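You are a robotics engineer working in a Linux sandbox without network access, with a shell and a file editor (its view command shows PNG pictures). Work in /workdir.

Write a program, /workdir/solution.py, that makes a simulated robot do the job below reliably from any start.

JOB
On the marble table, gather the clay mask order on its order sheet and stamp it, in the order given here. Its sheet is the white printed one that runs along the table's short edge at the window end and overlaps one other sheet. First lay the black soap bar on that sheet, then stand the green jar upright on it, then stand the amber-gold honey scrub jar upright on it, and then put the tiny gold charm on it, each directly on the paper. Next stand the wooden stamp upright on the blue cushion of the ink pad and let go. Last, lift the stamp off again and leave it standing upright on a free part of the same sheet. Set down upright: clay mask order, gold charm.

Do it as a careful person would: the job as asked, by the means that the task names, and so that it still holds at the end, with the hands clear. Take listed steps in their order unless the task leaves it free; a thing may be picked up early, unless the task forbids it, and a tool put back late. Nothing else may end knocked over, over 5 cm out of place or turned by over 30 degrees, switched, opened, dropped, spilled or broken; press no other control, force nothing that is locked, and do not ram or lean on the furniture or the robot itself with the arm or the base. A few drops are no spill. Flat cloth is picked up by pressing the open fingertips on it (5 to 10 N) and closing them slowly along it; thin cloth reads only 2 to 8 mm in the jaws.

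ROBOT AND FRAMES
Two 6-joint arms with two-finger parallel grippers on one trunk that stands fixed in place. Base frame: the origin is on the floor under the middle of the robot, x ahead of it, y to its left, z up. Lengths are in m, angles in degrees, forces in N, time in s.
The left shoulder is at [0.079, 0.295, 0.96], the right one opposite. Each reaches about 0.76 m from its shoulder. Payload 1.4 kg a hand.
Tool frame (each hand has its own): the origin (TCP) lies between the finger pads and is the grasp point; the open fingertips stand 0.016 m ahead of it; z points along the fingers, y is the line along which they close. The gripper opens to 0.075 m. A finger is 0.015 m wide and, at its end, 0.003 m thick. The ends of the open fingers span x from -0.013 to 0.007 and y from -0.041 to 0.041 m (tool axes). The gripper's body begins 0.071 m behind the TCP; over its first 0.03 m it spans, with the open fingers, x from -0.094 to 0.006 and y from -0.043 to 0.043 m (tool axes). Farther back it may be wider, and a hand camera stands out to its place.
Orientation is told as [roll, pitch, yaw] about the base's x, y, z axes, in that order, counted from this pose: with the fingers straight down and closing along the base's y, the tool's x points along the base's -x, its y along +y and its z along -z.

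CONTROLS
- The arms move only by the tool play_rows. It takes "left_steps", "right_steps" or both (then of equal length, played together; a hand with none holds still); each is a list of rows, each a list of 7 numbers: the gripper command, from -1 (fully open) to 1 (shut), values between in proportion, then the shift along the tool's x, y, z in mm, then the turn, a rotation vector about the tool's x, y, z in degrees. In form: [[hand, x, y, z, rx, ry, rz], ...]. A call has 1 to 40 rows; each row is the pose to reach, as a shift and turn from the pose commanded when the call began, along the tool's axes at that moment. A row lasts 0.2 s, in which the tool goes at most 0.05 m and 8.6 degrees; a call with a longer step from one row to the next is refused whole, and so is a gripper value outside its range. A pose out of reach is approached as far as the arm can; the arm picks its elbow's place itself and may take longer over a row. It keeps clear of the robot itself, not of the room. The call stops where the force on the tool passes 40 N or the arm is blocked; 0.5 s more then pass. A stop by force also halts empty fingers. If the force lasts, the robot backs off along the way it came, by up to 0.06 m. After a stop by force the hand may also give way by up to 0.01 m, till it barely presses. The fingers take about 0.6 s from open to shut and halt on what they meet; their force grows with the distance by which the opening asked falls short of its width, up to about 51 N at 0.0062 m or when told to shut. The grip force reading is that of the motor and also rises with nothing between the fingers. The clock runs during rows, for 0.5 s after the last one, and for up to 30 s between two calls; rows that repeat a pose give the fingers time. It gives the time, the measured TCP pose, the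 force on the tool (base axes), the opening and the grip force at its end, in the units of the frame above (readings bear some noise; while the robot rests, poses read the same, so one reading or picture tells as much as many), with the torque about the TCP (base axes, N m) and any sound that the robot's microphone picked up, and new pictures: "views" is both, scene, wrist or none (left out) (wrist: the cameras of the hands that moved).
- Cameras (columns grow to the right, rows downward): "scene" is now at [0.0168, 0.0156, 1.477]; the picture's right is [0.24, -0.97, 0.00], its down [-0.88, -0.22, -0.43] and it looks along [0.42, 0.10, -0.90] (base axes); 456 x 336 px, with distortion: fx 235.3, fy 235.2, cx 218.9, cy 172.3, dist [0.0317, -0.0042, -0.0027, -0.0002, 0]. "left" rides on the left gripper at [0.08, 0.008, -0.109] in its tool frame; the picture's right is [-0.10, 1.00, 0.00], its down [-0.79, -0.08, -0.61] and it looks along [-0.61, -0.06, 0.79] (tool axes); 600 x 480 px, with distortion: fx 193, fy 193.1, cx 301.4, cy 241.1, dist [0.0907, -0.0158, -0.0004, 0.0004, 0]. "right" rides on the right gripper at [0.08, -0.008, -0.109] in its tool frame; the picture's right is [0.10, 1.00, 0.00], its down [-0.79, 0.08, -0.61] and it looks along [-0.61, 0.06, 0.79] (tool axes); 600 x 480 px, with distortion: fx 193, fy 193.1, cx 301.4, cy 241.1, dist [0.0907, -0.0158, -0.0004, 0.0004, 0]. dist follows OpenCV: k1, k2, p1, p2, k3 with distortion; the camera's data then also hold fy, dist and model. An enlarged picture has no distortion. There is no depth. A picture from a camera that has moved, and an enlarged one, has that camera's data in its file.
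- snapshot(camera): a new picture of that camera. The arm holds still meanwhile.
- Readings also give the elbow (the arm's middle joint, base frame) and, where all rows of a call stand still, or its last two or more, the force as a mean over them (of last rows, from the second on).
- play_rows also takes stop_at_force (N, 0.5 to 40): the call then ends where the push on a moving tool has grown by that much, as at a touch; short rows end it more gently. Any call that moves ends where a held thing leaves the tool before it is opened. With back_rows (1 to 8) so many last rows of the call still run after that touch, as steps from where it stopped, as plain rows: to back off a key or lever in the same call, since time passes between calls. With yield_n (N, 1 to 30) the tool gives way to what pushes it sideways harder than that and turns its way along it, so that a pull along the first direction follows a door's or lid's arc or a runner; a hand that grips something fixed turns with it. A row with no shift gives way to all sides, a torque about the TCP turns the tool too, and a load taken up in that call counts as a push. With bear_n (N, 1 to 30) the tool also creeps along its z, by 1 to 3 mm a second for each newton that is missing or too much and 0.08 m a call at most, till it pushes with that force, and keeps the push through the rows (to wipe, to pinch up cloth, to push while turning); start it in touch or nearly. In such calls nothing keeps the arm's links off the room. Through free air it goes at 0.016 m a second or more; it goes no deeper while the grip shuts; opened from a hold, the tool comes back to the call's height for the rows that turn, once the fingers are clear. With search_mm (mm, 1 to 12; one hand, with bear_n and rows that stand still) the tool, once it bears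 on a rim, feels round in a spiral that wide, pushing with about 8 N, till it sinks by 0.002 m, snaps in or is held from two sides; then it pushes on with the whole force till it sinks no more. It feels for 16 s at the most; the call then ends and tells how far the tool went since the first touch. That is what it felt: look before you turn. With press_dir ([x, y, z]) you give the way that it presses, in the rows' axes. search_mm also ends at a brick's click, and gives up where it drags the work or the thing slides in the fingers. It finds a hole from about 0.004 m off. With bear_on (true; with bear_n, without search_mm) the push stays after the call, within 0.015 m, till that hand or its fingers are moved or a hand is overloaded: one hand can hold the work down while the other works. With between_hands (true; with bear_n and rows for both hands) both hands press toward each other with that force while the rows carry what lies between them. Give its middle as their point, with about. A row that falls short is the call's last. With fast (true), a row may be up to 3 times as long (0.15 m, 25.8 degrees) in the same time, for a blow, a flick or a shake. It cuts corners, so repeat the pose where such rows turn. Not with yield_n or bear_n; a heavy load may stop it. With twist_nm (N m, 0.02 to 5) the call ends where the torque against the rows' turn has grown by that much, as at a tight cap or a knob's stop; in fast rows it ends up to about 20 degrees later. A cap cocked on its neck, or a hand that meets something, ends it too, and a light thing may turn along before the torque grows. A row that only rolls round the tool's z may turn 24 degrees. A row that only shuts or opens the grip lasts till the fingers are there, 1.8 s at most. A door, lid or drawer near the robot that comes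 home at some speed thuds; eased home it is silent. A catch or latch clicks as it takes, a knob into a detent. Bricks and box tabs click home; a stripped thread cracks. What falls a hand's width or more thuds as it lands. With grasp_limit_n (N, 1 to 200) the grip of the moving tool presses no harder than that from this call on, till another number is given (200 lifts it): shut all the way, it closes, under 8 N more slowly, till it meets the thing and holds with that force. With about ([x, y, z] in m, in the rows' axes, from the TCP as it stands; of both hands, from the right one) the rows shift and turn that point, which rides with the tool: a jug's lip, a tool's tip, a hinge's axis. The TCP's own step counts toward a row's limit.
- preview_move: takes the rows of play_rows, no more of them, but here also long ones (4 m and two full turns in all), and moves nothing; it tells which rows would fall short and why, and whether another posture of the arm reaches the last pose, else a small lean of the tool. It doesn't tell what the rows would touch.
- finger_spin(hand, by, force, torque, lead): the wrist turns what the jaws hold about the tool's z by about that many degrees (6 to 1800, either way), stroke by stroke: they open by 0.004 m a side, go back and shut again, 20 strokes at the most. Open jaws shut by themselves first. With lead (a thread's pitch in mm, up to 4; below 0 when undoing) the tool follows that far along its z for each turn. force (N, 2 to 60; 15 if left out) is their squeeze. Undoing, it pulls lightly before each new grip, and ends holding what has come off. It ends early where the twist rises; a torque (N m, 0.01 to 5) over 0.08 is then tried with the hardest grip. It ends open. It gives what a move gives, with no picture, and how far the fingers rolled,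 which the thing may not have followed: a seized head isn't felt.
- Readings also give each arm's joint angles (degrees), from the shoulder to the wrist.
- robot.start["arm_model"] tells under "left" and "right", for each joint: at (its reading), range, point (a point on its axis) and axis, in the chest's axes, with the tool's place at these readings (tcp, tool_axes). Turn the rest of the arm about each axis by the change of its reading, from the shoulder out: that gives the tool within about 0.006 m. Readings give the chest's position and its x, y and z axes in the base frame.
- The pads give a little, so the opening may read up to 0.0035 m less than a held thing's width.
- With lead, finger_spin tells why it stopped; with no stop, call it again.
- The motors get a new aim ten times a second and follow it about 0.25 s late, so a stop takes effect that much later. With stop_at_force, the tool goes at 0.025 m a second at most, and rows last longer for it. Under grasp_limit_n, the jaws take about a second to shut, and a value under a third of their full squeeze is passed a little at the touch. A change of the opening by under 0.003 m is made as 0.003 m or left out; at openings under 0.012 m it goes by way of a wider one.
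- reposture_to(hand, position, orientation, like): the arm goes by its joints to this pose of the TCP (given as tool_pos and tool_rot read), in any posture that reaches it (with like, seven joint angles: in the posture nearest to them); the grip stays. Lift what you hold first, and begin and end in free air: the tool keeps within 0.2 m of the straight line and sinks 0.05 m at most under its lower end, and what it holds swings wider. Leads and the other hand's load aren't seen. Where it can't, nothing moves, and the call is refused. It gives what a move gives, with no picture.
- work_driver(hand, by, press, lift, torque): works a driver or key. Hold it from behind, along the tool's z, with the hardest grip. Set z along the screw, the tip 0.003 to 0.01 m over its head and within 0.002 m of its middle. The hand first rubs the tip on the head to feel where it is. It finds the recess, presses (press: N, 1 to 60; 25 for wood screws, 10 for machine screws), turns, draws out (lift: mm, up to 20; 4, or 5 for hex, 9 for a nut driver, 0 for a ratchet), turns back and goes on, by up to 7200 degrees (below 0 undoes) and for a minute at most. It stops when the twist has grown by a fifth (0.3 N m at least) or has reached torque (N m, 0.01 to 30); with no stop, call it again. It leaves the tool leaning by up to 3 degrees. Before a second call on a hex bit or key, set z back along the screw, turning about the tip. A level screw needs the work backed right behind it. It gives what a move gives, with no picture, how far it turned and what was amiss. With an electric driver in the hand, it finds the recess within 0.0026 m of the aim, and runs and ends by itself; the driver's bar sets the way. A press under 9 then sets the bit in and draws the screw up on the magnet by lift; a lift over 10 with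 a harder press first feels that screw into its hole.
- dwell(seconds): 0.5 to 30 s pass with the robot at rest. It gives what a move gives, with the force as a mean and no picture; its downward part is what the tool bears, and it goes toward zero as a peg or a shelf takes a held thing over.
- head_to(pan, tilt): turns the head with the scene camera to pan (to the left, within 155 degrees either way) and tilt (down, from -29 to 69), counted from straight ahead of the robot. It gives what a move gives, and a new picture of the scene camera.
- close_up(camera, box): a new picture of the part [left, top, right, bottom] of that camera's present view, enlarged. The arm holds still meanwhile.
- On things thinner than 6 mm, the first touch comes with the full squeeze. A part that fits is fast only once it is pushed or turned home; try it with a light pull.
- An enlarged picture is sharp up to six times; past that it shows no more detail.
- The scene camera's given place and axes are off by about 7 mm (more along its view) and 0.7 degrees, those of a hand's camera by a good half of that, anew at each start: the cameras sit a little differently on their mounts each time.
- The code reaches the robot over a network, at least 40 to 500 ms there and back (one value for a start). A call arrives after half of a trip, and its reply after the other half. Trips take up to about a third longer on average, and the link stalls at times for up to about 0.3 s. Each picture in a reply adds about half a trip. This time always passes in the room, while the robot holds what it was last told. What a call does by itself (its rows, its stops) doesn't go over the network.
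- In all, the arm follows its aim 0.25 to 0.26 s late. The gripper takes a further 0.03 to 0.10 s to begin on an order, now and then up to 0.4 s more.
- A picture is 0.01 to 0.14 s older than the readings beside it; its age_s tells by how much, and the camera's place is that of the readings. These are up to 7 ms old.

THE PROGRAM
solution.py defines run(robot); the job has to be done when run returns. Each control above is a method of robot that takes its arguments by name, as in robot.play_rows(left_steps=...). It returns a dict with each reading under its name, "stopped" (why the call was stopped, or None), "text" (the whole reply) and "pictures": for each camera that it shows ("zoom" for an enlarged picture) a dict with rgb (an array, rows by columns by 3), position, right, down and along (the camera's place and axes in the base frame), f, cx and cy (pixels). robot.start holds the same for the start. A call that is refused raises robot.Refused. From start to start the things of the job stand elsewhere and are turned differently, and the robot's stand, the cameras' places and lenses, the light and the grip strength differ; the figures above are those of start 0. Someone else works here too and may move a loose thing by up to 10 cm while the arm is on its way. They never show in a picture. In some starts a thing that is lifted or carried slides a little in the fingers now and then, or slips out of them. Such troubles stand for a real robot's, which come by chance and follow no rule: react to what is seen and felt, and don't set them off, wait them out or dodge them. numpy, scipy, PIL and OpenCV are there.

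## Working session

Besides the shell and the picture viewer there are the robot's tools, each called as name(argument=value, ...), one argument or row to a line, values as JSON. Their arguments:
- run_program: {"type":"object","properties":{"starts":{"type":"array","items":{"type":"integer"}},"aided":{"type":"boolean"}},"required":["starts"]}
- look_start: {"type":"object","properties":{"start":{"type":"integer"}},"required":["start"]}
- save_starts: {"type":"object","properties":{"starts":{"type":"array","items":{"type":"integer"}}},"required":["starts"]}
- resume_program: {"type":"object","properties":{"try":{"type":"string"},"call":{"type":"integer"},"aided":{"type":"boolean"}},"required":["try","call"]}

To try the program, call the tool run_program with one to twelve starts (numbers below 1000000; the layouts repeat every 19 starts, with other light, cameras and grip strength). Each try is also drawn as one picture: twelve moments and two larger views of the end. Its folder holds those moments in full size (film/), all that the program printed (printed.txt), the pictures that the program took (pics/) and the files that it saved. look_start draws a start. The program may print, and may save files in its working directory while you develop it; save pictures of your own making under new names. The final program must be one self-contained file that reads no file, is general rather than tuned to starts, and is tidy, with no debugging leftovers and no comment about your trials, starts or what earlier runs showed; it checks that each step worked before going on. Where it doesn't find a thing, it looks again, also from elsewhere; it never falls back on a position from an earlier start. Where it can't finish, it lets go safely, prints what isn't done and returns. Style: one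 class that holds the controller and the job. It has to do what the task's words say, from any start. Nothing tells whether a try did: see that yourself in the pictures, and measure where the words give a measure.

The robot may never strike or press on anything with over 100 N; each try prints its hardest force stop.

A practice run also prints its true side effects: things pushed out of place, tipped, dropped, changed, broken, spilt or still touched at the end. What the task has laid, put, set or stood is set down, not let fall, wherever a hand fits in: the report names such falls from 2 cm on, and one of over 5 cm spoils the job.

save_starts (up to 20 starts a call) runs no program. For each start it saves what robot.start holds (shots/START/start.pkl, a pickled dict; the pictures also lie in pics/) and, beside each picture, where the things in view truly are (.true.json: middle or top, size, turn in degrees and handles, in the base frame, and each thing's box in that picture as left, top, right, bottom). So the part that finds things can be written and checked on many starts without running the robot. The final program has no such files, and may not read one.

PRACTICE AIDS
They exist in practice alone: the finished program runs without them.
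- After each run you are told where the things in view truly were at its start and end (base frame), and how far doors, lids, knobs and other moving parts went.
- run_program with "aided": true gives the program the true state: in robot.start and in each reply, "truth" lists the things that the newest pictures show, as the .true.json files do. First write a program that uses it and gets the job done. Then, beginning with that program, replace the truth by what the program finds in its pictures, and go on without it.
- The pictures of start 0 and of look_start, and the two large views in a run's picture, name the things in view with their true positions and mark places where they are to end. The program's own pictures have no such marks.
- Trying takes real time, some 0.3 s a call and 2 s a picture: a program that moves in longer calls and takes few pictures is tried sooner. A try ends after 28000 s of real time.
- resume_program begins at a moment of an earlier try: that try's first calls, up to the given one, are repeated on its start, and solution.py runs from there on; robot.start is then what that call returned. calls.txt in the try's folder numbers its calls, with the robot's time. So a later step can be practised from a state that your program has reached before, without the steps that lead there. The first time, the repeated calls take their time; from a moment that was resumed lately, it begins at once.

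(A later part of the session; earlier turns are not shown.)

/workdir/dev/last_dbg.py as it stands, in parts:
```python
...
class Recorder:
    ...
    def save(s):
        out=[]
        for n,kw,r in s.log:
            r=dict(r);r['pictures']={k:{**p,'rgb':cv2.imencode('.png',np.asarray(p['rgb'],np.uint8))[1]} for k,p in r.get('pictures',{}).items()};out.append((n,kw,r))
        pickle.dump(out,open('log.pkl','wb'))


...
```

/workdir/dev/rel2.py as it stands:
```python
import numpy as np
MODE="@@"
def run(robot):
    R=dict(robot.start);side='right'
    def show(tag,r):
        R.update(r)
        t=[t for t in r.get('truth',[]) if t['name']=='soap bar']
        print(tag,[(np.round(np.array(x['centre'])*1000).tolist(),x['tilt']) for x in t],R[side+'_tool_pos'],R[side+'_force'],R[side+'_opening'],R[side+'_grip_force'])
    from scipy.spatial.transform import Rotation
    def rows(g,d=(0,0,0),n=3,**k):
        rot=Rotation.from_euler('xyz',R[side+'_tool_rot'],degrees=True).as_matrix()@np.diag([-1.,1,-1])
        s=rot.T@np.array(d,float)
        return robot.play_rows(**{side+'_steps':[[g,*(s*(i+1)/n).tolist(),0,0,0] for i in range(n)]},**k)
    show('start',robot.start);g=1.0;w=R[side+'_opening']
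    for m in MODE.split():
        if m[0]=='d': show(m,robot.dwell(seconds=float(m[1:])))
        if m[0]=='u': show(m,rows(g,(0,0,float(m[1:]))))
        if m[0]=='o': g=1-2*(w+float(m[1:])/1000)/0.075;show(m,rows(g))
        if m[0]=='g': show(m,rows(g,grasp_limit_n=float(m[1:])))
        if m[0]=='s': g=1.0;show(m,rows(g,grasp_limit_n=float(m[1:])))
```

View /workdir/runs/089_start249/film.png

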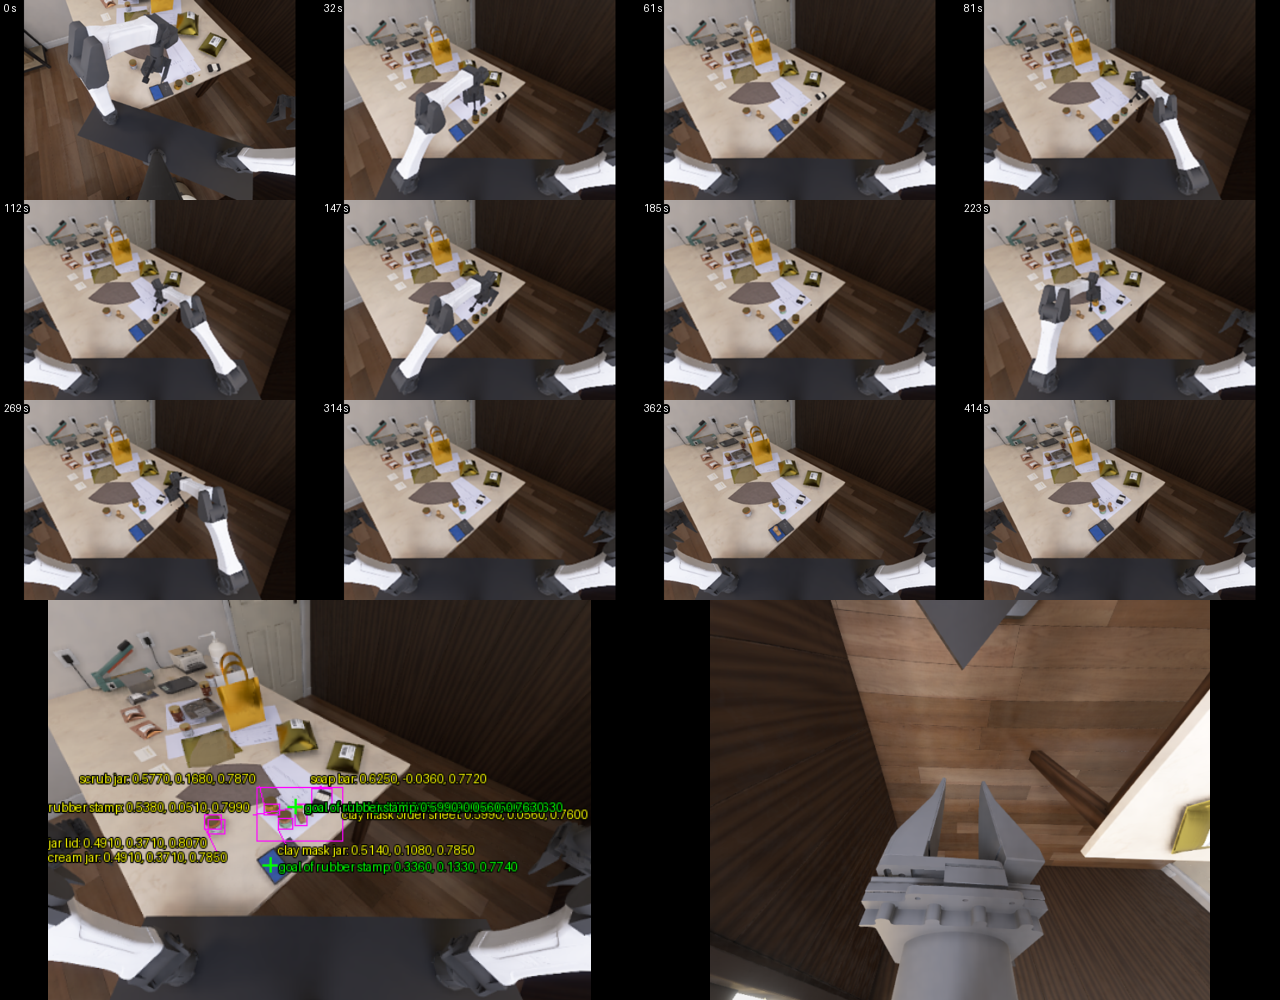

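```bash
cd /workdir && cat src/60_job.py
```

```text
# ---------------------------------------------------------------- the controller and the job

STEPS = (("soap", "order sheet"), ("green jar", "order sheet"), ("amber jar", "order sheet"),
         ("charm", "order sheet"), ("stamp", "ink pad"), ("stamp", "order sheet"))
INKING = STEPS[4]
THINGS = ("ink pad", *JARS, "soap", "stamp", "charm")
PARKING = {"left": ([0.22, 0.5, 1.0], 0.8), "right": ([0.22, -0.5, 1.0], -0.8)}
# Turn aside from the sheet, reach, and the hand's own turn and tilt.
CALIBRATION_POSES = ((0.0, 0.42, 0.0, 0.1), (0.2, 0.5, -0.5, 0.4), (-0.2, 0.48, 0.5, 0.3), (0.0, 0.5, 0.0, 0.2))
CLEAR_OUTLINE = 0.48  # the share of a thing's outline that lies on edges of the picture if it stands as mapped
SURE_OUTLINE = 0.8  # the share that needs no second look, except for the charm, which any glint may resemble
ATTEMPTS = 6
SETBACKS = (RuntimeError, ValueError)  # what a move or a check raises, and what a fit to a poor picture may


class MaskOrder:
    """Drives the two arms through the steps. After a setback the hands withdraw and the step is tried anew."""

    def __init__(self, robot):
        self.robot, self.reading = robot, robot.start
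        self.arms = [self.new_arm(side) for side in SHOULDERS]
        self.table, self.mat, self.sheets = None, None, []
        self.things, self.last_seen, self.clutter = {}, {}, []
        self.head_fix = Record(pos=np.zeros(3), rot=np.eye(3))
        self.done = []
        self.random = np.random.default_rng(0)

    # ------------------------------------------------------------ moving

    def call(self, control, **arguments):
        try:
            reply = getattr(self.robot, control)(**arguments)
        except self.robot.Refused as refusal:
            raise RuntimeError(f"{control} was refused: {refusal}") from refusal
        self.reading = {**self.reading, **reply}
        return reply

    def new_arm(self, side):
        joints, tool = self.read_joints(side), self.read_tool(side)
        camera = view_of(self.reading["pictures"][side])
        return Record(side=side, command=tool, command_known=False, target=joints, sense=np.zeros(6), bias=np.zeros(6),
                      opening=FULL_OPENING, clear_opening=FULL_OPENING, held=None, taken_at=None,
                      errors=np.zeros(15), doubt=np.diag(ERROR_SPREAD ** 2), seen_at=joints,
                      mount=Record(pos=to_local(tool, camera.pos), rot=tool.rot.T @ camera.rot))

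    def nearer_arm(self, spot):
        return min(self.arms, key=lambda arm: np.linalg.norm(spot - SHOULDERS[arm.side]))

    def read_tool(self, side):
        rot = Rotation.from_euler("xyz", self.reading[f"{side}_tool_rot"], degrees=True).as_matrix()
        return Record(pos=np.array(self.reading[f"{side}_tool_pos"]), rot=rot @ FINGERS_DOWN)

    def read_joints(self, side):
        """The six joints, counted as in LINKS and made to agree with the finer reading of the TCP."""
        angles, sign = np.radians(self.reading[f"{side}_joint angles"]), -1 if side == "left" else 1
        joints = (angles[[0, 1, 3, 4, 5, 6]] - [0, 0, 0, 0, np.pi / 2, 0]) * [sign, 1, 1, 1, sign, sign]
        rates = error_rates(side, joints, np.zeros(15))[3:, :6]
        missing = self.read_tool(side).pos - tool_pose(side, joints).pos
        return joints + rates.T @ np.linalg.solve(rates @ rates.T + 0.002 * np.eye(3), missing)

    def tool(self, arm):
        """Where the tool truly is, as far as is known."""
        return tool_pose(arm.side, self.read_joints(arm.side), arm.errors)

    def commands_for(self, arm, path, play):
        """Poses to command, one a row, for a path of the joints; each aims ahead by what friction holds back.

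        That lead builds up, or changes sides, over so much play of a joint.
        """
        poses = [arm.command]
        for joints in path:
            arm.sense, arm.target = np.clip(arm.sense + (joints - arm.target) / play, -1, 1), joints
            reach = np.linalg.norm((poses[-1].pos - SHOULDERS[arm.side])[:2])
            aim = tool_pose(arm.side, joints + arm.bias + arm.sense * (FRICTION[0] + (reach - 0.5) * FRICTION[1]))
            spin, shift = twist_between(aim, poses[-1]).reshape(2, 3)
            rows = int(max(np.linalg.norm(spin) / 0.145, np.linalg.norm(shift) / 0.048)) + 1
            poses += [Record(pos=aim.pos + share * shift, rot=turn(share * spin) @ aim.rot)
                      for share in np.arange(rows)[::-1] / rows]
        return poses[1:]

    def drive(self, arm, path, play=0.001, **options):
        """Take the joints along a path, with the fingers going to the arm's opening."""
        poses = self.commands_for(arm, path, play)
        for first in range(0, len(poses), 40):
            rows, start = [], arm.command
            for arm.command in poses[first:first + 40]:
                spin, shift = twist_between(start, arm.command).reshape(2, 3) @ start.rot
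                rows.append(np.hstack([1 - 2 * arm.opening / FULL_OPENING, 1000 * shift, np.degrees(spin)]).tolist())
            reply = self.call("play_rows", **{f"{arm.side}_steps": rows}, **options)
            if reply["stopped"] or "short by" in reply["text"]:
                arm.command, arm.target = self.read_tool(arm.side), self.read_joints(arm.side)
                arm.command_known, arm.sense, arm.bias = False, np.zeros(6), np.zeros(6)
                raise RuntimeError(f"the {arm.side} arm didn't get there: {reply['stopped'] or 'out of reach'}")

    def follow(self, arm, waypoints, step=0.024, **options):
        """Go through joint waypoints at so many metres a row, easing in and out."""
        waypoints = np.vstack([arm.target, waypoints])
        fine = np.vstack([np.linspace(a, b, 8, endpoint=False) for a, b in zip(waypoints, waypoints[1:])] + [waypoints[-1]])
        poses = tool_pose(arm.side, fine)
        spins = Rotation.from_matrix(poses.rot[1:] @ poses.rot[:-1].transpose(0, 2, 1)).magnitude()
        rows = np.cumsum(np.append(0, np.maximum(np.linalg.norm(np.diff(poses.pos, axis=0), axis=1) / step, spins / 0.085)))
        count = int(rows[-1]) + 3
        paces = np.minimum(np.minimum(np.arange(count) + 1, count - np.arange(count)) / 2.5, 1.0)
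        marks = np.cumsum(paces) / paces.sum() * rows[-1]
        self.drive(arm, np.transpose([np.interp(marks, rows, column) for column in fine.T]), **options)

    def line_to(self, arm, pos, rot, step=0.012, **options):
        """Go straight to a pose."""
        start = tool_pose(arm.side, arm.target, arm.errors)
        shares = np.linspace(0, 1, 7)[1:, None]
        self.follow(arm, joints_for(arm.side, start.pos + shares * (pos - start.pos),
                                    turn(shares * turn_between(start.rot, rot)) @ start.rot, arm.errors), step, **options)

    def home_in(self, arm, pos, rot, **options):
        """Go to a nearby pose in free air, making up for what the arm lagged at the last one."""
        joints = self.read_joints(arm.side)
        arm.bias, arm.target = np.clip(arm.bias + arm.target - joints, -0.03, 0.03), joints
        self.line_to(arm, pos, rot, 0.008, **options)

    def descend(self, arm, pos, rot, heights):
        """Sink toward a pose by stages, leaving out those that the arm has already sunk to."""
        for height in heights:
            if self.tool(arm).pos[2] > pos[2] + height + 0.0015:
                self.home_in(arm, pos + height * UP, rot, play=0.012)

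    def press(self, arm, pos, rot, depth):
        """Aim below a pose, and a little back, so that the soft arm presses down without skidding forward."""
        self.line_to(arm, pos - depth * (UP + 0.9 * rot[:, 2] * [1, 1, 0]), rot, 0.004)

    def touch_down(self, arm, pos, rot):
        """Sink to a pose and on, till what lies below holds the hand back."""
        self.descend(arm, pos, rot, [0.016, 0.008])
        self.line_to(arm, pos, rot, 0.004)
        for depth in (0.007, 0.012, 0.018):
            self.press(arm, pos, rot, depth)
            self.note("touch", arm, pos, depth)
            if self.tool(arm).pos[2] > pos[2] - depth + 0.004:
                break

    def travel(self, arm, pos, rot, balls):
        """Rise no higher than it takes to pass everything even with a sagging arm, and cross to above a pose."""
        start, obstacles = tool_pose(arm.side, arm.target, arm.errors), self.obstacles(self.things)
        ends = [(start.pos, start.rot), (pos, rot)]
        for level in np.arange(0.025, 0.2, 0.008):
            raised = [p + max(level - height_of(placed(balls, p, r)), 0) * UP for p, r in ends]
            path = np.linspace(*[joints_for(arm.side, p, r, arm.errors) for p, (_, r) in zip(raised, ends)], 30)
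            swept = tool_pose(arm.side, path, arm.errors)
            swept = placed(balls, swept.pos - 0.008 * UP, swept.rot)
            if min(clearance(swept, obstacles).min(), height_of(swept).min()) > 0.012:
                break
        if raised[0][2] > start.pos[2] + 0.001:
            self.line_to(arm, raised[0], start.rot)
            if self.tool(arm).pos[2] < raised[0][2] - 0.006:
                self.home_in(arm, raised[0], start.rot)
        self.follow(arm, path[-1:], 0.016 if arm.held else 0.024)

    def set_opening(self, arm, opening, **options):
        arm.opening = opening
        self.drive(arm, [arm.target] * 3, **options)
        return self.reading[f"{arm.side}_opening"]

    def park(self, arm):
        """Go out of the head's view. Rows count from the commanded pose, so one in doubt is set outright here."""
        pos, heading = PARKING[arm.side]
        joints = joints_for(arm.side, np.array(pos), leaning(heading, 0.0))
        if np.abs(joints - arm.target).max() > 0.02:
            self.follow(arm, [joints])
        if not arm.command_known:
            orientation = Rotation.from_matrix(arm.command.rot @ FINGERS_DOWN).as_euler("xyz", degrees=True)
            self.call("reposture_to", hand=arm.side, position=arm.command.pos.tolist(), orientation=orientation.tolist(),
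                      like=list(self.reading[f"{arm.side}_joint angles"]))
            arm.command_known = True

    # ------------------------------------------------------------ seeing

    def flat_things(self):
        return [self.table] + self.sheets + ([self.mat] if self.mat else [])

    def picture(self, camera, box=None):
        if box is None:
            return view_of(self.call("snapshot", camera=camera)["pictures"][camera])
        return view_of(self.call("close_up", camera=camera, box=box)["pictures"]["zoom"])

    def hand_picture(self, arm):
        view = self.picture(arm.side)
        view.joints = self.read_joints(arm.side)
        return view

    def close_ups(self, camera, view, spots, radius):
        """Enlarged pictures that reach so far to the sides of some spots."""
        size, views = np.array(view.blind.shape[::-1]), []
        for spot in spots:
            half = np.minimum(radius * view.focal[0] / np.linalg.norm(spot - view.pos) / size[0], 0.5) * size
            middle = np.clip(project(view, spot), half, size - half)
            views.append(self.picture(camera, np.round(np.append(middle - half, middle + half)).astype(int).tolist()))
        return views

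    def head_top_view(self, whole):
        """The near end of the table as the head sees it, enlarged and stitched."""
        views = [whole] + self.close_ups("scene", whole, to_world(self.table, grid([0.3], [0.0], [0.0])), 0.55)
        views += self.close_ups("scene", whole, to_world(self.table, grid([0.13], [-0.28, 0.0, 0.28], [0.0])), 0.24)
        top = top_view([carried(self.head_fix, view) for view in views], 0.00125)
        read_colours(top)
        return top

    def find_workplace(self):
        """Find the table and the sheets, and correct the head camera's tilt and height by their known sizes."""
        for pan, tilt in ((0, 52), (20, 48), (-20, 48), (0, 40), (50, 50), (-50, 50)):
            whole = view_of(self.call("head_to", pan=pan, tilt=tilt)["pictures"]["scene"])
            rough = top_view([whole], 0.003)
            read_colours(rough)
            self.table = find_table(rough)
            top = self.head_top_view(whole)
            self.table = find_table(top)
            self.sheets = find_sheets(top, self.table)
            if not self.sheets:
                continue
            nominal = Record(pos=top.pos, rot=top.rot)
            freedoms = [freedom(top, np.array([0.012, 0.012, 0, 0, 0, 0.012]))]
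            freedoms += [freedom(thing, SLIDING) for thing in self.flat_things()]
            fit = fit_edges(top, self.flat_things(), freedoms, (24, 16, 12, 8, 6, 4, 3, 3))
            if min(fit.support.values()) > 0.35:
                self.head_fix = motion_between(nominal, top)
                self.mat = find_mat(top, self.table)
                return top
        raise RuntimeError("the table with the order sheet is not to be seen")

    def map_things(self, top):
        """Find the things and whatever else is in the way."""
        self.last_seen.update(self.things)
        self.things = {}
        for name in THINGS:
            thing = find_thing(name, top, self.table, list(self.things.values()), self.last_seen.get(name))
            if thing is not None:
                self.things[name] = thing
        things = list(self.things.values())
        fit = fit_edges(top, self.flat_things() + things, [freedom(thing, SLIDING) for thing in self.sheets + things])
        for thing in things:
            thing.support = fit.support[thing.name]
        if fit.support["order sheet"] < 0.35:
            self.sheets = find_sheets(top, self.table) or self.sheets
            fit_edges(top, self.flat_things() + things, [freedom(sheet, SLIDING) for sheet in self.sheets])
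        self.clutter = find_clutter(top, self.table, [TRUNK] + things + self.flat_things()[3:])
        self.note("map", None, fit, None)

    def look(self, arm, view=None):
        """Learn where a hand truly is by matching the map to its camera's picture."""
        view = view or self.hand_picture(arm)
        drift = np.diag(ERROR_DRIFT ** 2) * min(np.abs(view.joints - arm.seen_at).sum() + 0.1, 1.5)
        arm.seen_at, tool = view.joints, tool_pose(arm.side, view.joints, arm.errors)
        view.pos, view.rot = to_world(tool, arm.mount.pos), tool.rot @ arm.mount.rot
        mask_hand(view, tool, self.reading[f"{arm.side}_opening"])
        if arm.held:
            view.blind |= silhouette(view, [carried(tool, arm.held)], 8)
        rates = error_rates(arm.side, view.joints, arm.errors)
        fit = self.match(view, tool, rates, arm.doubt + drift)
        if fit.share < 0.72:
            wider = self.match(view, tool, rates, arm.doubt + np.diag((4 * ERROR_DRIFT) ** 2))
            fit = wider if wider.share > fit.share + 0.03 else fit
        if fit.matched:
            arm.errors, arm.doubt = arm.errors + fit.correction, fit.doubt
        return fit

    def match(self, view, tool, rates, doubt):
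        """Fit a hand camera to the map, and tell what that says about the arm's errors and their covariance."""
< truncated lines 268-275 >
...tched = camera, {thing.name: thing for thing in things}, fit.share > 0.55
        fit.twist = root @ free.amount
        return fit

    def check_view(self, arm, name, lenient):
        """Look whether everything, and one thing above all, is still where the map has it; refine that one."""
        fit = self.look(arm)
        self.note("look", arm, fit, name)
        for other in [name] + ([] if lenient else list(self.things)):
            points = 4 if other == name and name in self.things else 40
            if fit.points[other] >= points and fit.support[other] < (0.55 if other == name and not lenient else 0.3):
                raise RuntimeError(f"the {other} is not where it was")
        if not fit.matched and not lenient:
            raise RuntimeError(f"the {arm.side} hand's view doesn't agree with the map")
        if name in self.things:
            self.things[name] = fit.things[name]

    def calibrate(self, arm):
        """Look at the sheet from several places, to learn the camera's mount and the arm's errors."""
        ahead = self.sheets[0].pos - SHOULDERS[arm.side]
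        bearing, views, shift, matches = np.arctan2(ahead[1], ahead[0]), [], None, 0
        for attempt in range(9):
            aside, reach, heading, tilt = CALIBRATION_POSES[attempt % len(CALIBRATION_POSES)]
            pos = SHOULDERS[arm.side] + turn_about(2, bearing + aside) @ [reach, 0, 0.01 * attempt - 0.03]
            self.follow(arm, [joints_for(arm.side, pos, leaning(bearing + heading, tilt))])
            views.append(self.hand_picture(arm))
            if shift is None and len(views) >= 3:
                shift = fingertip_shift(views, arm.mount)
                if shift is not None:
                    arm.mount.pos = arm.mount.pos - shift
            while views and shift is not None:
                matches += self.look(arm, views.pop(0)).matched
            if matches >= 3:
                self.note("text", None, f"mount {shift * 1000} after {attempt + 1}", None)
                return self.park(arm)
        raise RuntimeError(f"the {arm.side} hand's camera doesn't recognise the table")

    def inspect(self, spot):
        """A top view round a spot by the nearer hand's camera, and that camera's own view; or None."""
        arm = self.nearer_arm(spot)
        ahead = (spot - SHOULDERS[arm.side])[:2]
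        pos = on_table(SHOULDERS[arm.side][:2] + unit(ahead) * np.clip(np.linalg.norm(ahead), 0.25, 0.48), 0.17)
        for other in self.arms:
            if other is not arm:
                self.park(other)
        self.follow(arm, [joints_for(arm.side, pos, leaning(np.arctan2(ahead[1], ahead[0]), 0.15), arm.errors)])
        fit = self.look(arm)
        top = top_view([fit.view], 0.00125)
        cells = pixel_on_table(top, np.dstack(np.meshgrid(*[np.arange(n) for n in top.blind.shape[::-1]])))
        top.blind |= np.linalg.norm((cells - top.pos)[..., :2], axis=-1) > 0.35
        covered = silhouette(top, self.flat_things()[1:] + list(self.things.values()), 4)
        bare = (table_margin(self.table, cells) > 0) & (covered == 0)
        if not fit.matched or (bare & (top.blind == 0)).sum() < 2000:
            return None
        read_colours(top, bare)
        return top, fit.view

    def search(self, name):
        """Look for a thing with the hand cameras: where it was or seems to be, then all over the table's end."""
        best = self.things.pop(name, None)
        clues = [thing.pos for thing in (self.last_seen.get(name), best) if thing]
        sweep = to_world(self.table, grid([0.1, 0.28], [-0.4, -0.2, 0.0, 0.2, 0.4], [0.0]))
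        for top, view in filter(None, map(self.inspect, clues + list(sweep))):
            others = list(self.things.values())
            thing = find_thing(name, top, self.table, others, self.last_seen.get(name))
            self.note("search", None, top, thing)
            if thing:
                thing.support = fit_edges(view, others + [thing], [freedom(thing, SLIDING)]).support[name]
                if thing.support > CLEAR_OUTLINE:
                    best = thing
                    break
        if best:
            self.things[name] = best
        for arm in self.arms:
            self.park(arm)

    def survey(self):
        """Map the table anew from the head, and check with the hands on what is missing, unclear or seems moved."""
        expected = dict(self.things)
        self.map_things(self.head_top_view(self.picture("scene")))
        for name in ("ink pad", *GRIPS):
            found, before = self.things.get(name), expected.get(name)
            moved = found and before and np.linalg.norm(found.pos - before.pos) > 0.02
            if not found or found.support < (SURE_OUTLINE if moved else CLEAR_OUTLINE) or (moved and name == "charm"):
                self.search(name)

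    # ------------------------------------------------------------ the job

    def obstacles(self, things):
        return [TRUNK] + self.clutter + list(things.values())

    def surface(self, name):
        """A surface to set things on, and the flat things that cover parts of it."""
        return (self.sheets[0], self.flat_things()[2:]) if name == "order sheet" else (self.things[name], [])

    def plan(self, steps, choice):
        """The way to do the first of some steps that leaves most room for the others."""
        things, names, choices = dict(self.things), [], []
        for name, onto in steps:
            found = []
            if name in things and (onto in self.things or onto == "order sheet"):
                thing = things.pop(name)
                for arm in self.arms:
                    grips = grips_on(thing, arm, self.obstacles(things), choice, self.random)
                    if len(grips.cost):
                        found.append(transfers(thing, arm, grips, *self.surface(onto), self.obstacles(things), self.random))
            if any(len(ways.cost) for ways in found):
                ways = Record(**{key: np.concatenate([vars(ways)[key] for ways in found]) for key in vars(found[0])})
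                names.append(name)
                choices.append(subset(ways, ways.cost < ways.cost.min() + 15))
                if onto == "ink pad":
                    things[name] = set_down_as(name, subset(ways, ways.cost.argmin()))
            elif not names:
                return None
        return best_first_way(names, choices)

    def approach(self, arm, name, way, lenient):
        """Bring the open fingers round a thing, looking on the way whether it is still where it was."""
        grip, thing = GRIPS[name], self.things[name]
        offset, rot = way.grip_pos - thing.pos, way.grip_rot
        arm.opening, arm.clear_opening, hand = grip.opening, grip.opening, hand_balls(grip.opening)
        lowest = height_of(placed(hand, way.grip_pos, rot))
        self.travel(arm, way.grip_pos + (TRAVEL_HEIGHT - lowest) * UP, rot, hand)
        self.check_view(arm, name, lenient)
        top = max(to_world(thing, part.corners)[:, 2].max() for part in thing.solids) - TABLE_Z
        above = (top + 0.015 - height_of(placed(hand[hand[:, 3] == 0], way.grip_pos, rot))) * UP
        for slack in (1.0, 1.0, 1.0, 1.2, 1.2, 1.4, 1.4, 1.6):
            arm.opening = grip.opening
            self.home_in(arm, self.things[name].pos + offset + above, rot, play=0.012)
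            self.check_view(arm, name, lenient)
            self.descend(arm, self.things[name].pos + offset, rot, [0.016, 0.008, 0.002, 0.002])
            self.check_view(arm, name, True)
            if name == "charm":  # moving the fingers lets the arm settle by a few millimetres
                self.set_opening(arm, 0.02)
            self.note("at", arm, self.things[name].pos + offset, name)
            if np.linalg.norm((self.tool(arm).pos - self.things[name].pos - offset) / grip.tolerance) < slack:
                return
        raise RuntimeError(f"the fingers don't get round the {name}")

    def grasp(self, arm, name, way):
        grip = GRIPS[name]
        width = self.set_opening(arm, 0.0, grasp_limit_n=grip.force)
        self.note("grip", arm, way.grip_pos, name)
        if not 0.7 * grip.width < width + 0.002 < grip.width + 0.014:
            raise RuntimeError(f"the fingers shut to {1000 * width:.0f} mm on the {name}")
        arm.taken_at, self.last_seen[name] = self.tool(arm), self.things.pop(name)
        arm.held = Record(**vars(self.last_seen[name]))
        arm.held.pos, arm.held.rot = to_local(arm.taken_at, arm.held.pos), way.rot.T @ turn_about(2, way.yaw)

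    def carry(self, arm, pos, rot):
        """Bring the held thing to above a pose of the tool."""
        load = placed(balls_of(arm.held), arm.held.pos, arm.held.rot)
        self.travel(arm, pos, rot, np.vstack([hand_balls(GRIPS[arm.held.name].width), load]))

    def set_down(self, arm, pos, rot):
        """Lower the held thing till it all but touches. Only the soap is pressed, as paper creeps and springs back."""
        if arm.held.name == "soap":
            self.touch_down(arm, pos, rot)
        else:
            self.descend(arm, pos, rot, [0.016, 0.008, 0.004, 0.0018, 0.0018])
        self.note("down", arm, pos, arm.held.name)
        thing = carried(self.tool(arm), arm.held)
        thing.pos[2], thing.rot = (pos + rot @ arm.held.pos)[2], turn_about(2, yaw_of(thing.rot))
        self.things[thing.name], arm.held = thing, None

    def settle(self, arm, level):
        """Press a thing that has been set down, in a slack grip and ever harder, till it lies flat or the sheet creeps."""
        aim = tool_pose(arm.side, arm.target, arm.errors)
        self.set_opening(arm, 0.0, grasp_limit_n=1)
        for depth in (0.006, 0.014, 0.022, 0.03):
            self.press(arm, aim.pos, aim.rot, depth)
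            self.call("dwell", seconds=10.0)
            self.note("settle", arm, level * UP, "")
            if self.tool(arm).pos[2] < level + 0.0015 or self.look(arm).support["order sheet"] < 0.6:
                break
        self.set_opening(arm, self.reading[f"{arm.side}_opening"] + 0.005)

    def let_go(self, arm):
        """Stop pressing, open the fingers by stages, and lift their tips off the paper before the last."""
        arm.held, arm.target, width = None, self.read_joints(arm.side), self.reading[f"{arm.side}_opening"]
        for opening in (width + 0.003, width + 0.008):
            self.set_opening(arm, np.clip(opening, 0.013, FULL_OPENING))
        tool = self.tool(arm)
        self.line_to(arm, tool.pos + 0.004 * UP, tool.rot)
        self.set_opening(arm, arm.clear_opening)
        self.note("open", arm, self.tool(arm).pos, "")

    def put(self, arm, onto, way, lenient):
        """Carry the held thing to its place, look whether that is still free, and set it down."""
        place = to_local(self.surface(onto)[0], way.place)
        self.carry(arm, way.pos, way.rot)
        if lenient:
            self.look(arm)
        else:
            self.check_view(arm, onto, lenient)
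        pos = to_world(self.surface(onto)[0], place) - way.rot @ arm.held.pos
        self.set_down(arm, pos, way.rot)
        return pos

    def put_back(self, arm, in_place):
        """Set the held thing down where it was taken, or else right below the hand."""
        pos, rot = arm.taken_at.pos, arm.taken_at.rot
        if in_place:
            tool = self.tool(arm)
            pos, rot = np.append(tool.pos[:2], pos[2]), tool.rot
        else:
            self.carry(arm, pos, rot)
            self.look(arm)
        self.set_down(arm, pos, rot)

    def withdraw(self, arm, in_place):
        """Put back what the hand still holds, let go, rise straight up out of the things, and park."""
        if arm.held and self.call("dwell", seconds=1.0)[f"{arm.side}_opening"] > GRIPS[arm.held.name].width / 3:
            self.put_back(arm, in_place)
        if arm.opening < arm.clear_opening:
            self.let_go(arm)
        tool = self.tool(arm)
        rise = TRAVEL_HEIGHT - height_of(placed(hand_balls(arm.opening), tool.pos, tool.rot))
        if rise > 0.005:
            self.line_to(arm, tool.pos + rise * UP, tool.rot)
        self.park(arm)

    def clear_hands(self):
        for attempt in range(4):
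            try:
                for arm in self.arms:
                    self.withdraw(arm, in_place=attempt > 1)
                return
            except SETBACKS as setback:
                print(f"Setback: {setback}.")
        raise RuntimeError("the hands don't get clear")

    def stands_on(self, name, onto):
        if name not in self.things or (onto != "order sheet" and onto not in self.things):
            return False
        thing = self.things[name]
        return room_on(*self.surface(onto), to_world(thing, balls_of(thing)[:, :3])) > -0.004

    def review(self, latest):
        """Strike out the steps whose things aren't where they belong; the latest must also show its upright outline."""
        self.done = [step for step in self.done if step == INKING or self.stands_on(*step)]
        if latest in self.done and not (self.stands_on(*latest) and self.things[latest[0]].support > CLEAR_OUTLINE):
            self.done.remove(latest)

    def steps_left(self):
        return [step for step in STEPS if step not in self.done]

    def do_step(self, name, onto, lenient):
        way = self.plan(self.steps_left(), USUAL_GRIPS) or self.plan([(name, onto)], AWKWARD_GRIPS)
        if way is None:
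            raise RuntimeError(f"there is no way to bring the {name} to the {onto}")
        arm = next(arm for arm in self.arms if arm.side == way.side)
        self.note("plan", arm, way, name)
        self.approach(arm, name, way, lenient)
        self.grasp(arm, name, way)
        pos = self.put(arm, onto, way, lenient)
        self.done.append((name, onto))
        if name == "soap":
            self.settle(arm, pos[2])

    def note(self, *what):
        pass

    def work(self):
        """Take the steps in order. One counts as done once it is seen to be, and while it stays so."""
        self.clear_hands()
        self.map_things(self.find_workplace())
        for arm in self.arms:
            self.calibrate(arm)
        self.survey()
        tried = []
        while self.steps_left() and tried.count(self.steps_left()[0]) < ATTEMPTS:
            step = self.steps_left()[0]
            try:
                self.do_step(*step, lenient=tried.count(step) > 1)
            except SETBACKS as setback:
                print(f"Setback: {setback}.")
                self.note("text", None, setback, None)
            tried.append(step)
            self.clear_hands()
            self.survey()
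            self.review(step)

    def run(self):
        try:
            self.work()
        except SETBACKS as failure:
            print(f"Giving up: {failure}.")
        for name, onto in self.steps_left():
            print(f"Not done: the {name} onto the {onto}.")


def run(robot):
    MaskOrder(robot).run()
```

```bash
cd /workdir && ls runs/089_start249/pics | grep png | tail -22; cat runs/089_start249/printed.txt; python3 - <<'E'
import glob
from PIL import Image
fs=sorted(glob.glob('runs/089_start249/pics/*.png'))
z=[f for f in fs if 'zoom' in f][-4:]
h=[f for f in fs if 'left' in f or 'right' in f][-2:]
ims=[Image.open(f).convert('RGB') for f in z[1:]+h]
print([i.size for i in ims], z, h)
W=Image.new('RGB',(1800,1000))
for k,i in enumerate(ims):
    i=i.resize((600,int(600*i.size[1]/i.size[0])))
    W.paste(i,((k%3)*600,(k//3)*480))
W.save('/tmp/chk249.png')
E
```

```text
178_zoom.png
179_zoom.png
180_zoom.png
181_zoom.png
183_left.png
185_left.png
190_left.png
194_left.png
205_scene.png
206_zoom.png
207_zoom.png
208_zoom.png
209_zoom.png
211_left.png
213_left.png
217_left.png
222_left.png
233_scene.png
234_zoom.png
235_zoom.png
236_zoom.png
237_zoom.png
[(456, 334), (456, 334), (456, 334), (600, 480), (600, 480)] ['runs/089_start249/pics/234_zoom.png', 'runs/089_start249/pics/235_zoom.png', 'runs/089_start249/pics/236_zoom.png', 'runs/089_start249/pics/237_zoom.png'] ['runs/089_start249/pics/217_left.png', 'runs/089_start249/pics/222_left.png']
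```

View /tmp/chk249.png

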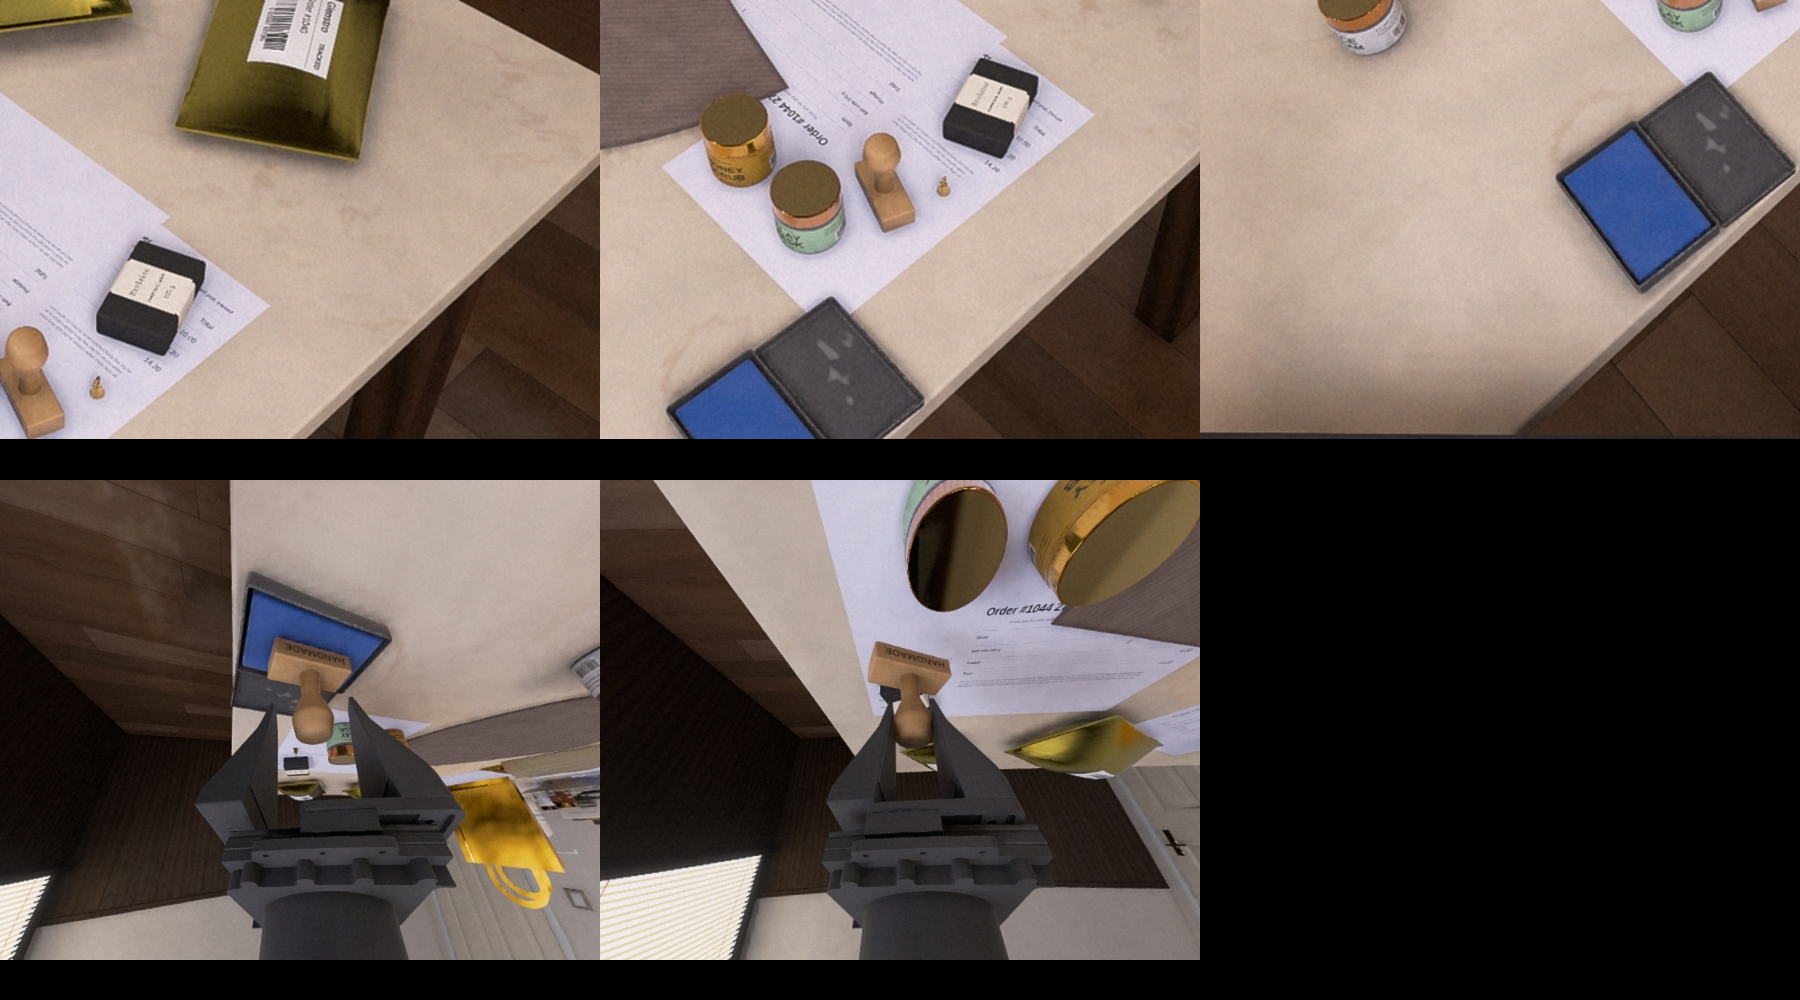

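```bash
cd /workdir && head -120 runs/089_start252/calls.txt | awk '{printf "%s | ", $0} NR%6==0{print ""}'; echo; cat runs/089_start260/printed.txt; cat dev/mode.sh; cat dev/build.py; ls dev
```

```text
1 4.6 s play_rows | 2 5.4 s reposture_to | 3 8.4 s play_rows | 4 9.2 s reposture_to | 5 10.4 s head_to | 6 10.7 s close_up | 
7 10.9 s close_up | 8 11.0 s close_up | 9 11.2 s close_up | 10 22.1 s play_rows | 11 22.2 s snapshot | 12 24.7 s play_rows | 
13 24.8 s snapshot | 14 28.4 s play_rows | 15 28.5 s snapshot | 16 36.0 s play_rows | 17 41.5 s play_rows | 18 41.6 s snapshot | 
19 44.1 s play_rows | 20 44.2 s snapshot | 21 47.9 s play_rows | 22 48.0 s snapshot | 23 54.9 s play_rows | 24 55.0 s snapshot | 
25 55.2 s close_up | 26 55.4 s close_up | 27 55.5 s close_up | 28 55.7 s close_up | 29 68.5 s play_rows | 30 68.6 s snapshot | 
31 71.7 s play_rows | 32 71.7 s snapshot | 33 73.5 s play_rows | 34 74.8 s play_rows | 35 76.1 s play_rows | 36 77.3 s play_rows | 
37 77.5 s snapshot | 38 79.9 s play_rows | 39 81.5 s play_rows | 40 83.7 s play_rows | 41 85.3 s dwell | 42 86.5 s play_rows | 
43 87.7 s play_rows | 44 89.0 s play_rows | 45 90.6 s play_rows | 46 93.0 s play_rows | 47 99.2 s play_rows | 48 100.0 s reposture_to | 
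49 100.1 s snapshot | 50 100.2 s close_up | 51 100.4 s close_up | 52 100.6 s close_up | 53 100.7 s close_up | 54 114.3 s play_rows | 
55 114.4 s snapshot | 56 117.4 s play_rows | 57 117.5 s snapshot | 58 119.2 s play_rows | 59 120.4 s play_rows | 60 121.6 s play_rows | 
61 121.7 s snapshot | 62 124.3 s play_rows | 63 125.9 s play_rows | 64 128.9 s play_rows | 65 129.0 s snapshot | 66 130.9 s play_rows | 
67 132.5 s play_rows | 68 133.9 s play_rows | 69 135.5 s play_rows | 70 137.3 s play_rows | 71 139.3 s play_rows | 72 149.9 s dwell | 
73 151.6 s play_rows | 74 152.8 s play_rows | 75 154.0 s play_rows | 76 155.2 s play_rows | 77 156.5 s play_rows | 78 159.6 s play_rows | 
79 166.4 s play_rows | 80 167.3 s reposture_to | 81 167.4 s snapshot | 82 167.5 s close_up | 83 167.7 s close_up | 84 168.1 s close_up | 
85 168.2 s close_up | 86 182.7 s play_rows | 87 182.8 s snapshot | 88 185.3 s play_rows | 89 185.4 s snapshot | 90 187.3 s play_rows | 
91 188.7 s play_rows | 92 189.9 s play_rows | 93 190.0 s snapshot | 94 192.7 s play_rows | 95 194.2 s play_rows | 96 196.6 s play_rows | 
97 196.7 s snapshot | 98 198.2 s play_rows | 99 199.4 s play_rows | 100 200.6 s play_rows | 101 201.8 s play_rows | 102 203.2 s play_rows | 
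103 204.4 s play_rows | 104 205.8 s play_rows | 105 208.5 s play_rows | 106 215.5 s play_rows | 107 215.6 s snapshot | 108 215.7 s close_up | 
109 215.9 s close_up | 110 216.1 s close_up | 111 216.2 s close_up | 112 229.1 s play_rows | 113 229.2 s snapshot | 114 231.8 s play_rows | 
115 231.9 s snapshot | 116 233.8 s play_rows | 117 235.2 s play_rows | 118 236.4 s play_rows | 119 236.5 s snapshot | 120 239.2 s play_rows | 

Setback: the right arm didn't get there: stopped in row 4 (right hand): the held thing left the tool; the commanded pose is now the measured one.
sed "s/@@/$1/" /workdir/dev/rel2.py > /workdir/solution.py
"python3 dev/build.py [extra files]  -> solution.py"
import glob,sys
s=''.join(open(f).read() for f in sorted(glob.glob('/workdir/src/[0-9]*.py')))
for f in sys.argv[1:]: s+='\n\n'+open('/workdir/dev/'+f).read()
open('/workdir/solution.py','w').write(s);compile(s,'solution.py','exec');print(len(s.splitlines()),'lines')
an14.py
bad1.pkl
bad2.pkl
base.py
brief.sh
build.py
camerr.py
charmlog.sh
crop.py
cropat.py
dbg.py
drops.py
e1.py
e2.py
e3.py
e4.py
e5.py
e6.py
err19.pkl
err4.pkl
err7.pkl
exp.py
exp10.py
exp11.py
exp12.py
exp13.py
exp14.py
exp15.py
exp2.py
exp3.py
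exp4.py
exp5.py
exp6.py
exp7.py
exp8.py
exp9.py
expo.py
expsum.py
feas.py
final.py
frompics.py
held1.pkl
held2.pkl
held_053_start200.pkl
held_053_start201.pkl
held_053_start202.pkl
held_053_start203.pkl
held_053_start204.pkl
held_053_start205.pkl
held_053_start206.pkl
held_053_start207.pkl
held_053_start208.pkl
held_053_start209.pkl
inhand.py
judge.py
kin0.py
last_dbg.py
lay.py
lib.py
map_008_start1.pkl
map_008_start11.pkl
map_008_start12.pkl
map_008_start15.pkl
map_008_start19.pkl
map_008_start7.pkl
mode.sh
mont.py
ov.py
rec.py
rel.py
rel2.py
rep.py
rep2.py
sheet.py
sheetstat.py
slip.py
soapstat.py
solution_v079.py
solution_v089.py
states.pkl
states.py
sub.py
sum10.py
t1.py
t10.py
t11.py
t12.py
t13.py
t14.py
t15.py
t16.py
t17.py
t2.py
t20.py
t3.py
t4.py
t5.py
t6.py
t7.py
t8.py
t9.py
tips.py
track.py
truths.pkl
worlds.py
x_creep.py
x_drop.py
x_search.py
x_slack.py
x_soap.py
x_soap2.py
x_soap3.py
```

View /workdir/runs/089_start252/film.png

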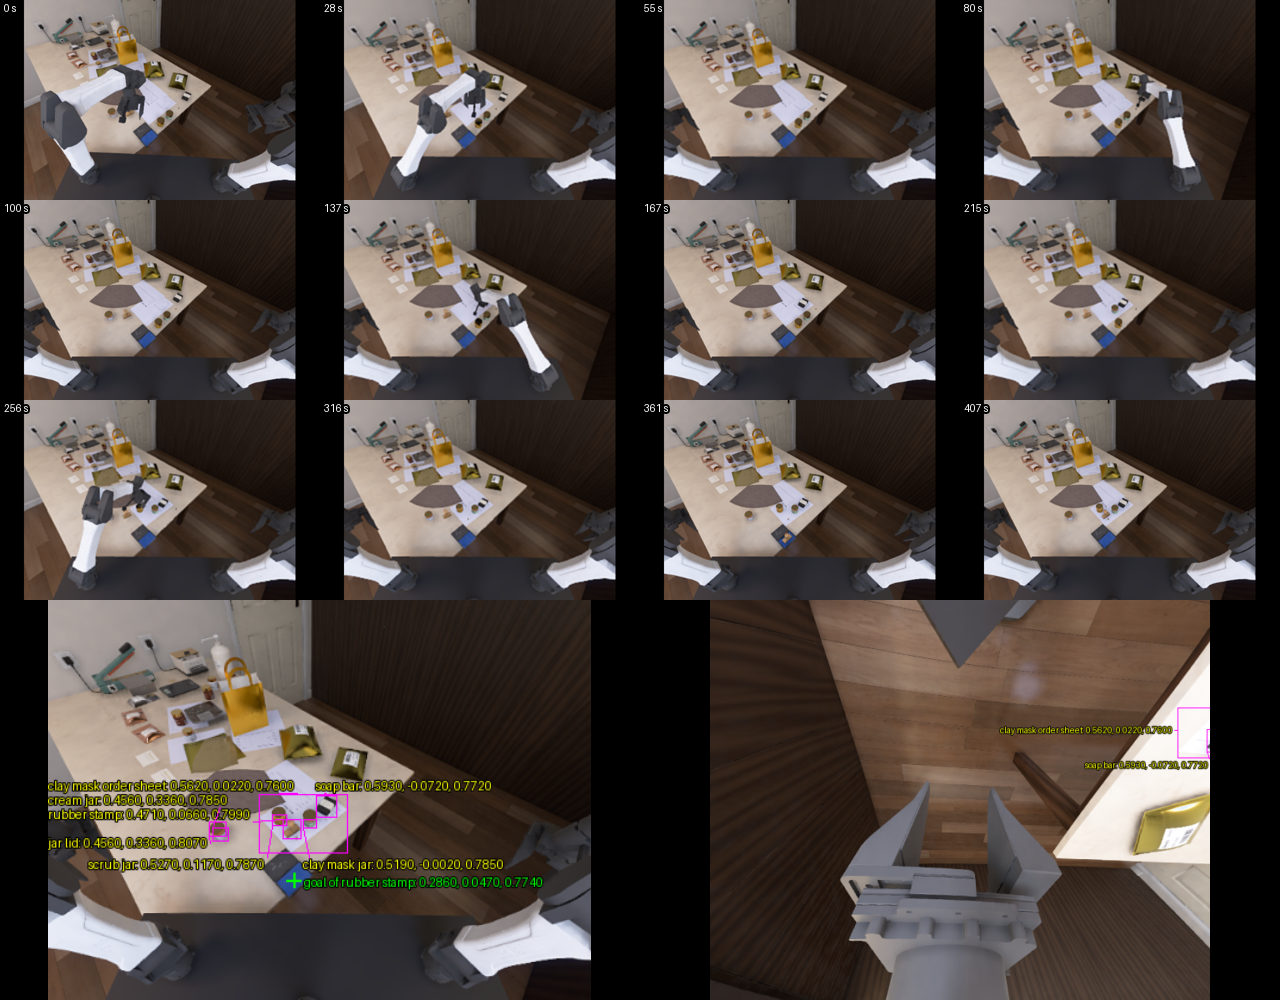

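```bash
cd /workdir && cat dev/rec.py; echo -----; cat dev/dbg.py | head -120; echo -----; cat dev/rel2.py | head -60
```

```text
import pickle,time,traceback
np.set_printoptions(precision=2,suppress=True,linewidth=220)
class Recorder:
    def __init__(s,robot): s.robot=robot;s.start=robot.start;s.Refused=robot.Refused;s.i=0;s.log=[('start',{},robot.start)]
    def __getattr__(s,name):
        def f(**kw):
            r=getattr(s.robot,name)(**kw);s.log.append((name,kw,r));s.i+=1;return r
        return f
    def save(s):
        out=[]
        for n,kw,r in s.log:
            r=dict(r);r['pictures']={k:{**p,'rgb':cv2.imencode('.png',np.asarray(p['rgb'],np.uint8))[1]} for k,p in r.get('pictures',{}).items()};out.append((n,kw,r))
        pickle.dump(out,open('log.pkl','wb'))
-----
import sys
SHOTS=False
class Debug(MaskOrder):
    lines=[]
    def say(s,*a): s.lines.append(f"[{getattr(s.robot,'i',len(s.robot.log)-1)}] "+' '.join(str(x) for x in a))
    def note(s,tag,arm,x,name):
        R=s.reading;d=arm and arm.side
        if tag=='plan':
            z=x.grip_rot[:,2];s.say('PLAN',name,d,'cost',round(float(x.cost),1),'tilt',round(np.degrees(np.arccos(-z[2]))),'to',x.place[:2]*1000)
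        elif tag=='map':
            s.say('MAP',' '.join(f"{k[:5]}({1000*t.pos[0]:.0f},{1000*t.pos[1]:.0f} {t.score:.2f} {x.support[k]:.1f})" for k,t in s.things.items()),f"sheet {x.support['order sheet']:.1f}")
        elif tag=='search':
            s.say(' search',name and (name.name,name.pos*1000,round(float(name.score),2)))
        elif tag=='look':
            s.say(' look',round(x.share,2),np.degrees(x.twist[:3]).round(1),(x.twist[3:]*1000).round(1),' '.join(f"{k[:5]} {v:.1f}/{x.points[k]}" for k,v in x.support.items() if x.points[k]),((x.things[name].pos-s.things[name].pos)[:2]*1000).round(1) if name in s.things else '')
        elif tag=='text': s.say(' ',x)
        else:
            s.say(' ',tag,name,((s.tool(arm).pos-x)*1000).round(1),'F',R[d+'_force'],'w',R[d+'_opening'],R[d+'_grip_force'])
            if SHOTS and tag in('at','grip','down','open'): s.robot.close_up(camera=d,box=[200,160,400,320])
def run(robot):
    robot=Recorder(robot);J=Debug(robot)
    try: J.run()
    except Exception: traceback.print_exc(file=sys.stdout)
    robot.save();open('notes.txt','w').write('\n'.join(J.lines)+'\n')
-----
import numpy as np
MODE="@@"
def run(robot):
    R=dict(robot.start);side='right'
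    def show(tag,r):
        R.update(r)
        t=[t for t in r.get('truth',[]) if t['name']=='soap bar']
        print(tag,[(np.round(np.array(x['centre'])*1000).tolist(),x['tilt']) for x in t],R[side+'_tool_pos'],R[side+'_force'],R[side+'_opening'],R[side+'_grip_force'])
    from scipy.spatial.transform import Rotation
    def rows(g,d=(0,0,0),n=3,**k):
        rot=Rotation.from_euler('xyz',R[side+'_tool_rot'],degrees=True).as_matrix()@np.diag([-1.,1,-1])
        s=rot.T@np.array(d,float)
        return robot.play_rows(**{side+'_steps':[[g,*(s*(i+1)/n).tolist(),0,0,0] for i in range(n)]},**k)
    show('start',robot.start);g=1.0;w=R[side+'_opening']
    for m in MODE.split():
        if m[0]=='d': show(m,robot.dwell(seconds=float(m[1:])))
        if m[0]=='u': show(m,rows(g,(0,0,float(m[1:]))))
        if m[0]=='o': g=1-2*(w+float(m[1:])/1000)/0.075;show(m,rows(g))
        if m[0]=='g': show(m,rows(g,grasp_limit_n=float(m[1:])))
        if m[0]=='s': g=1.0;show(m,rows(g,grasp_limit_n=float(m[1:])))
```

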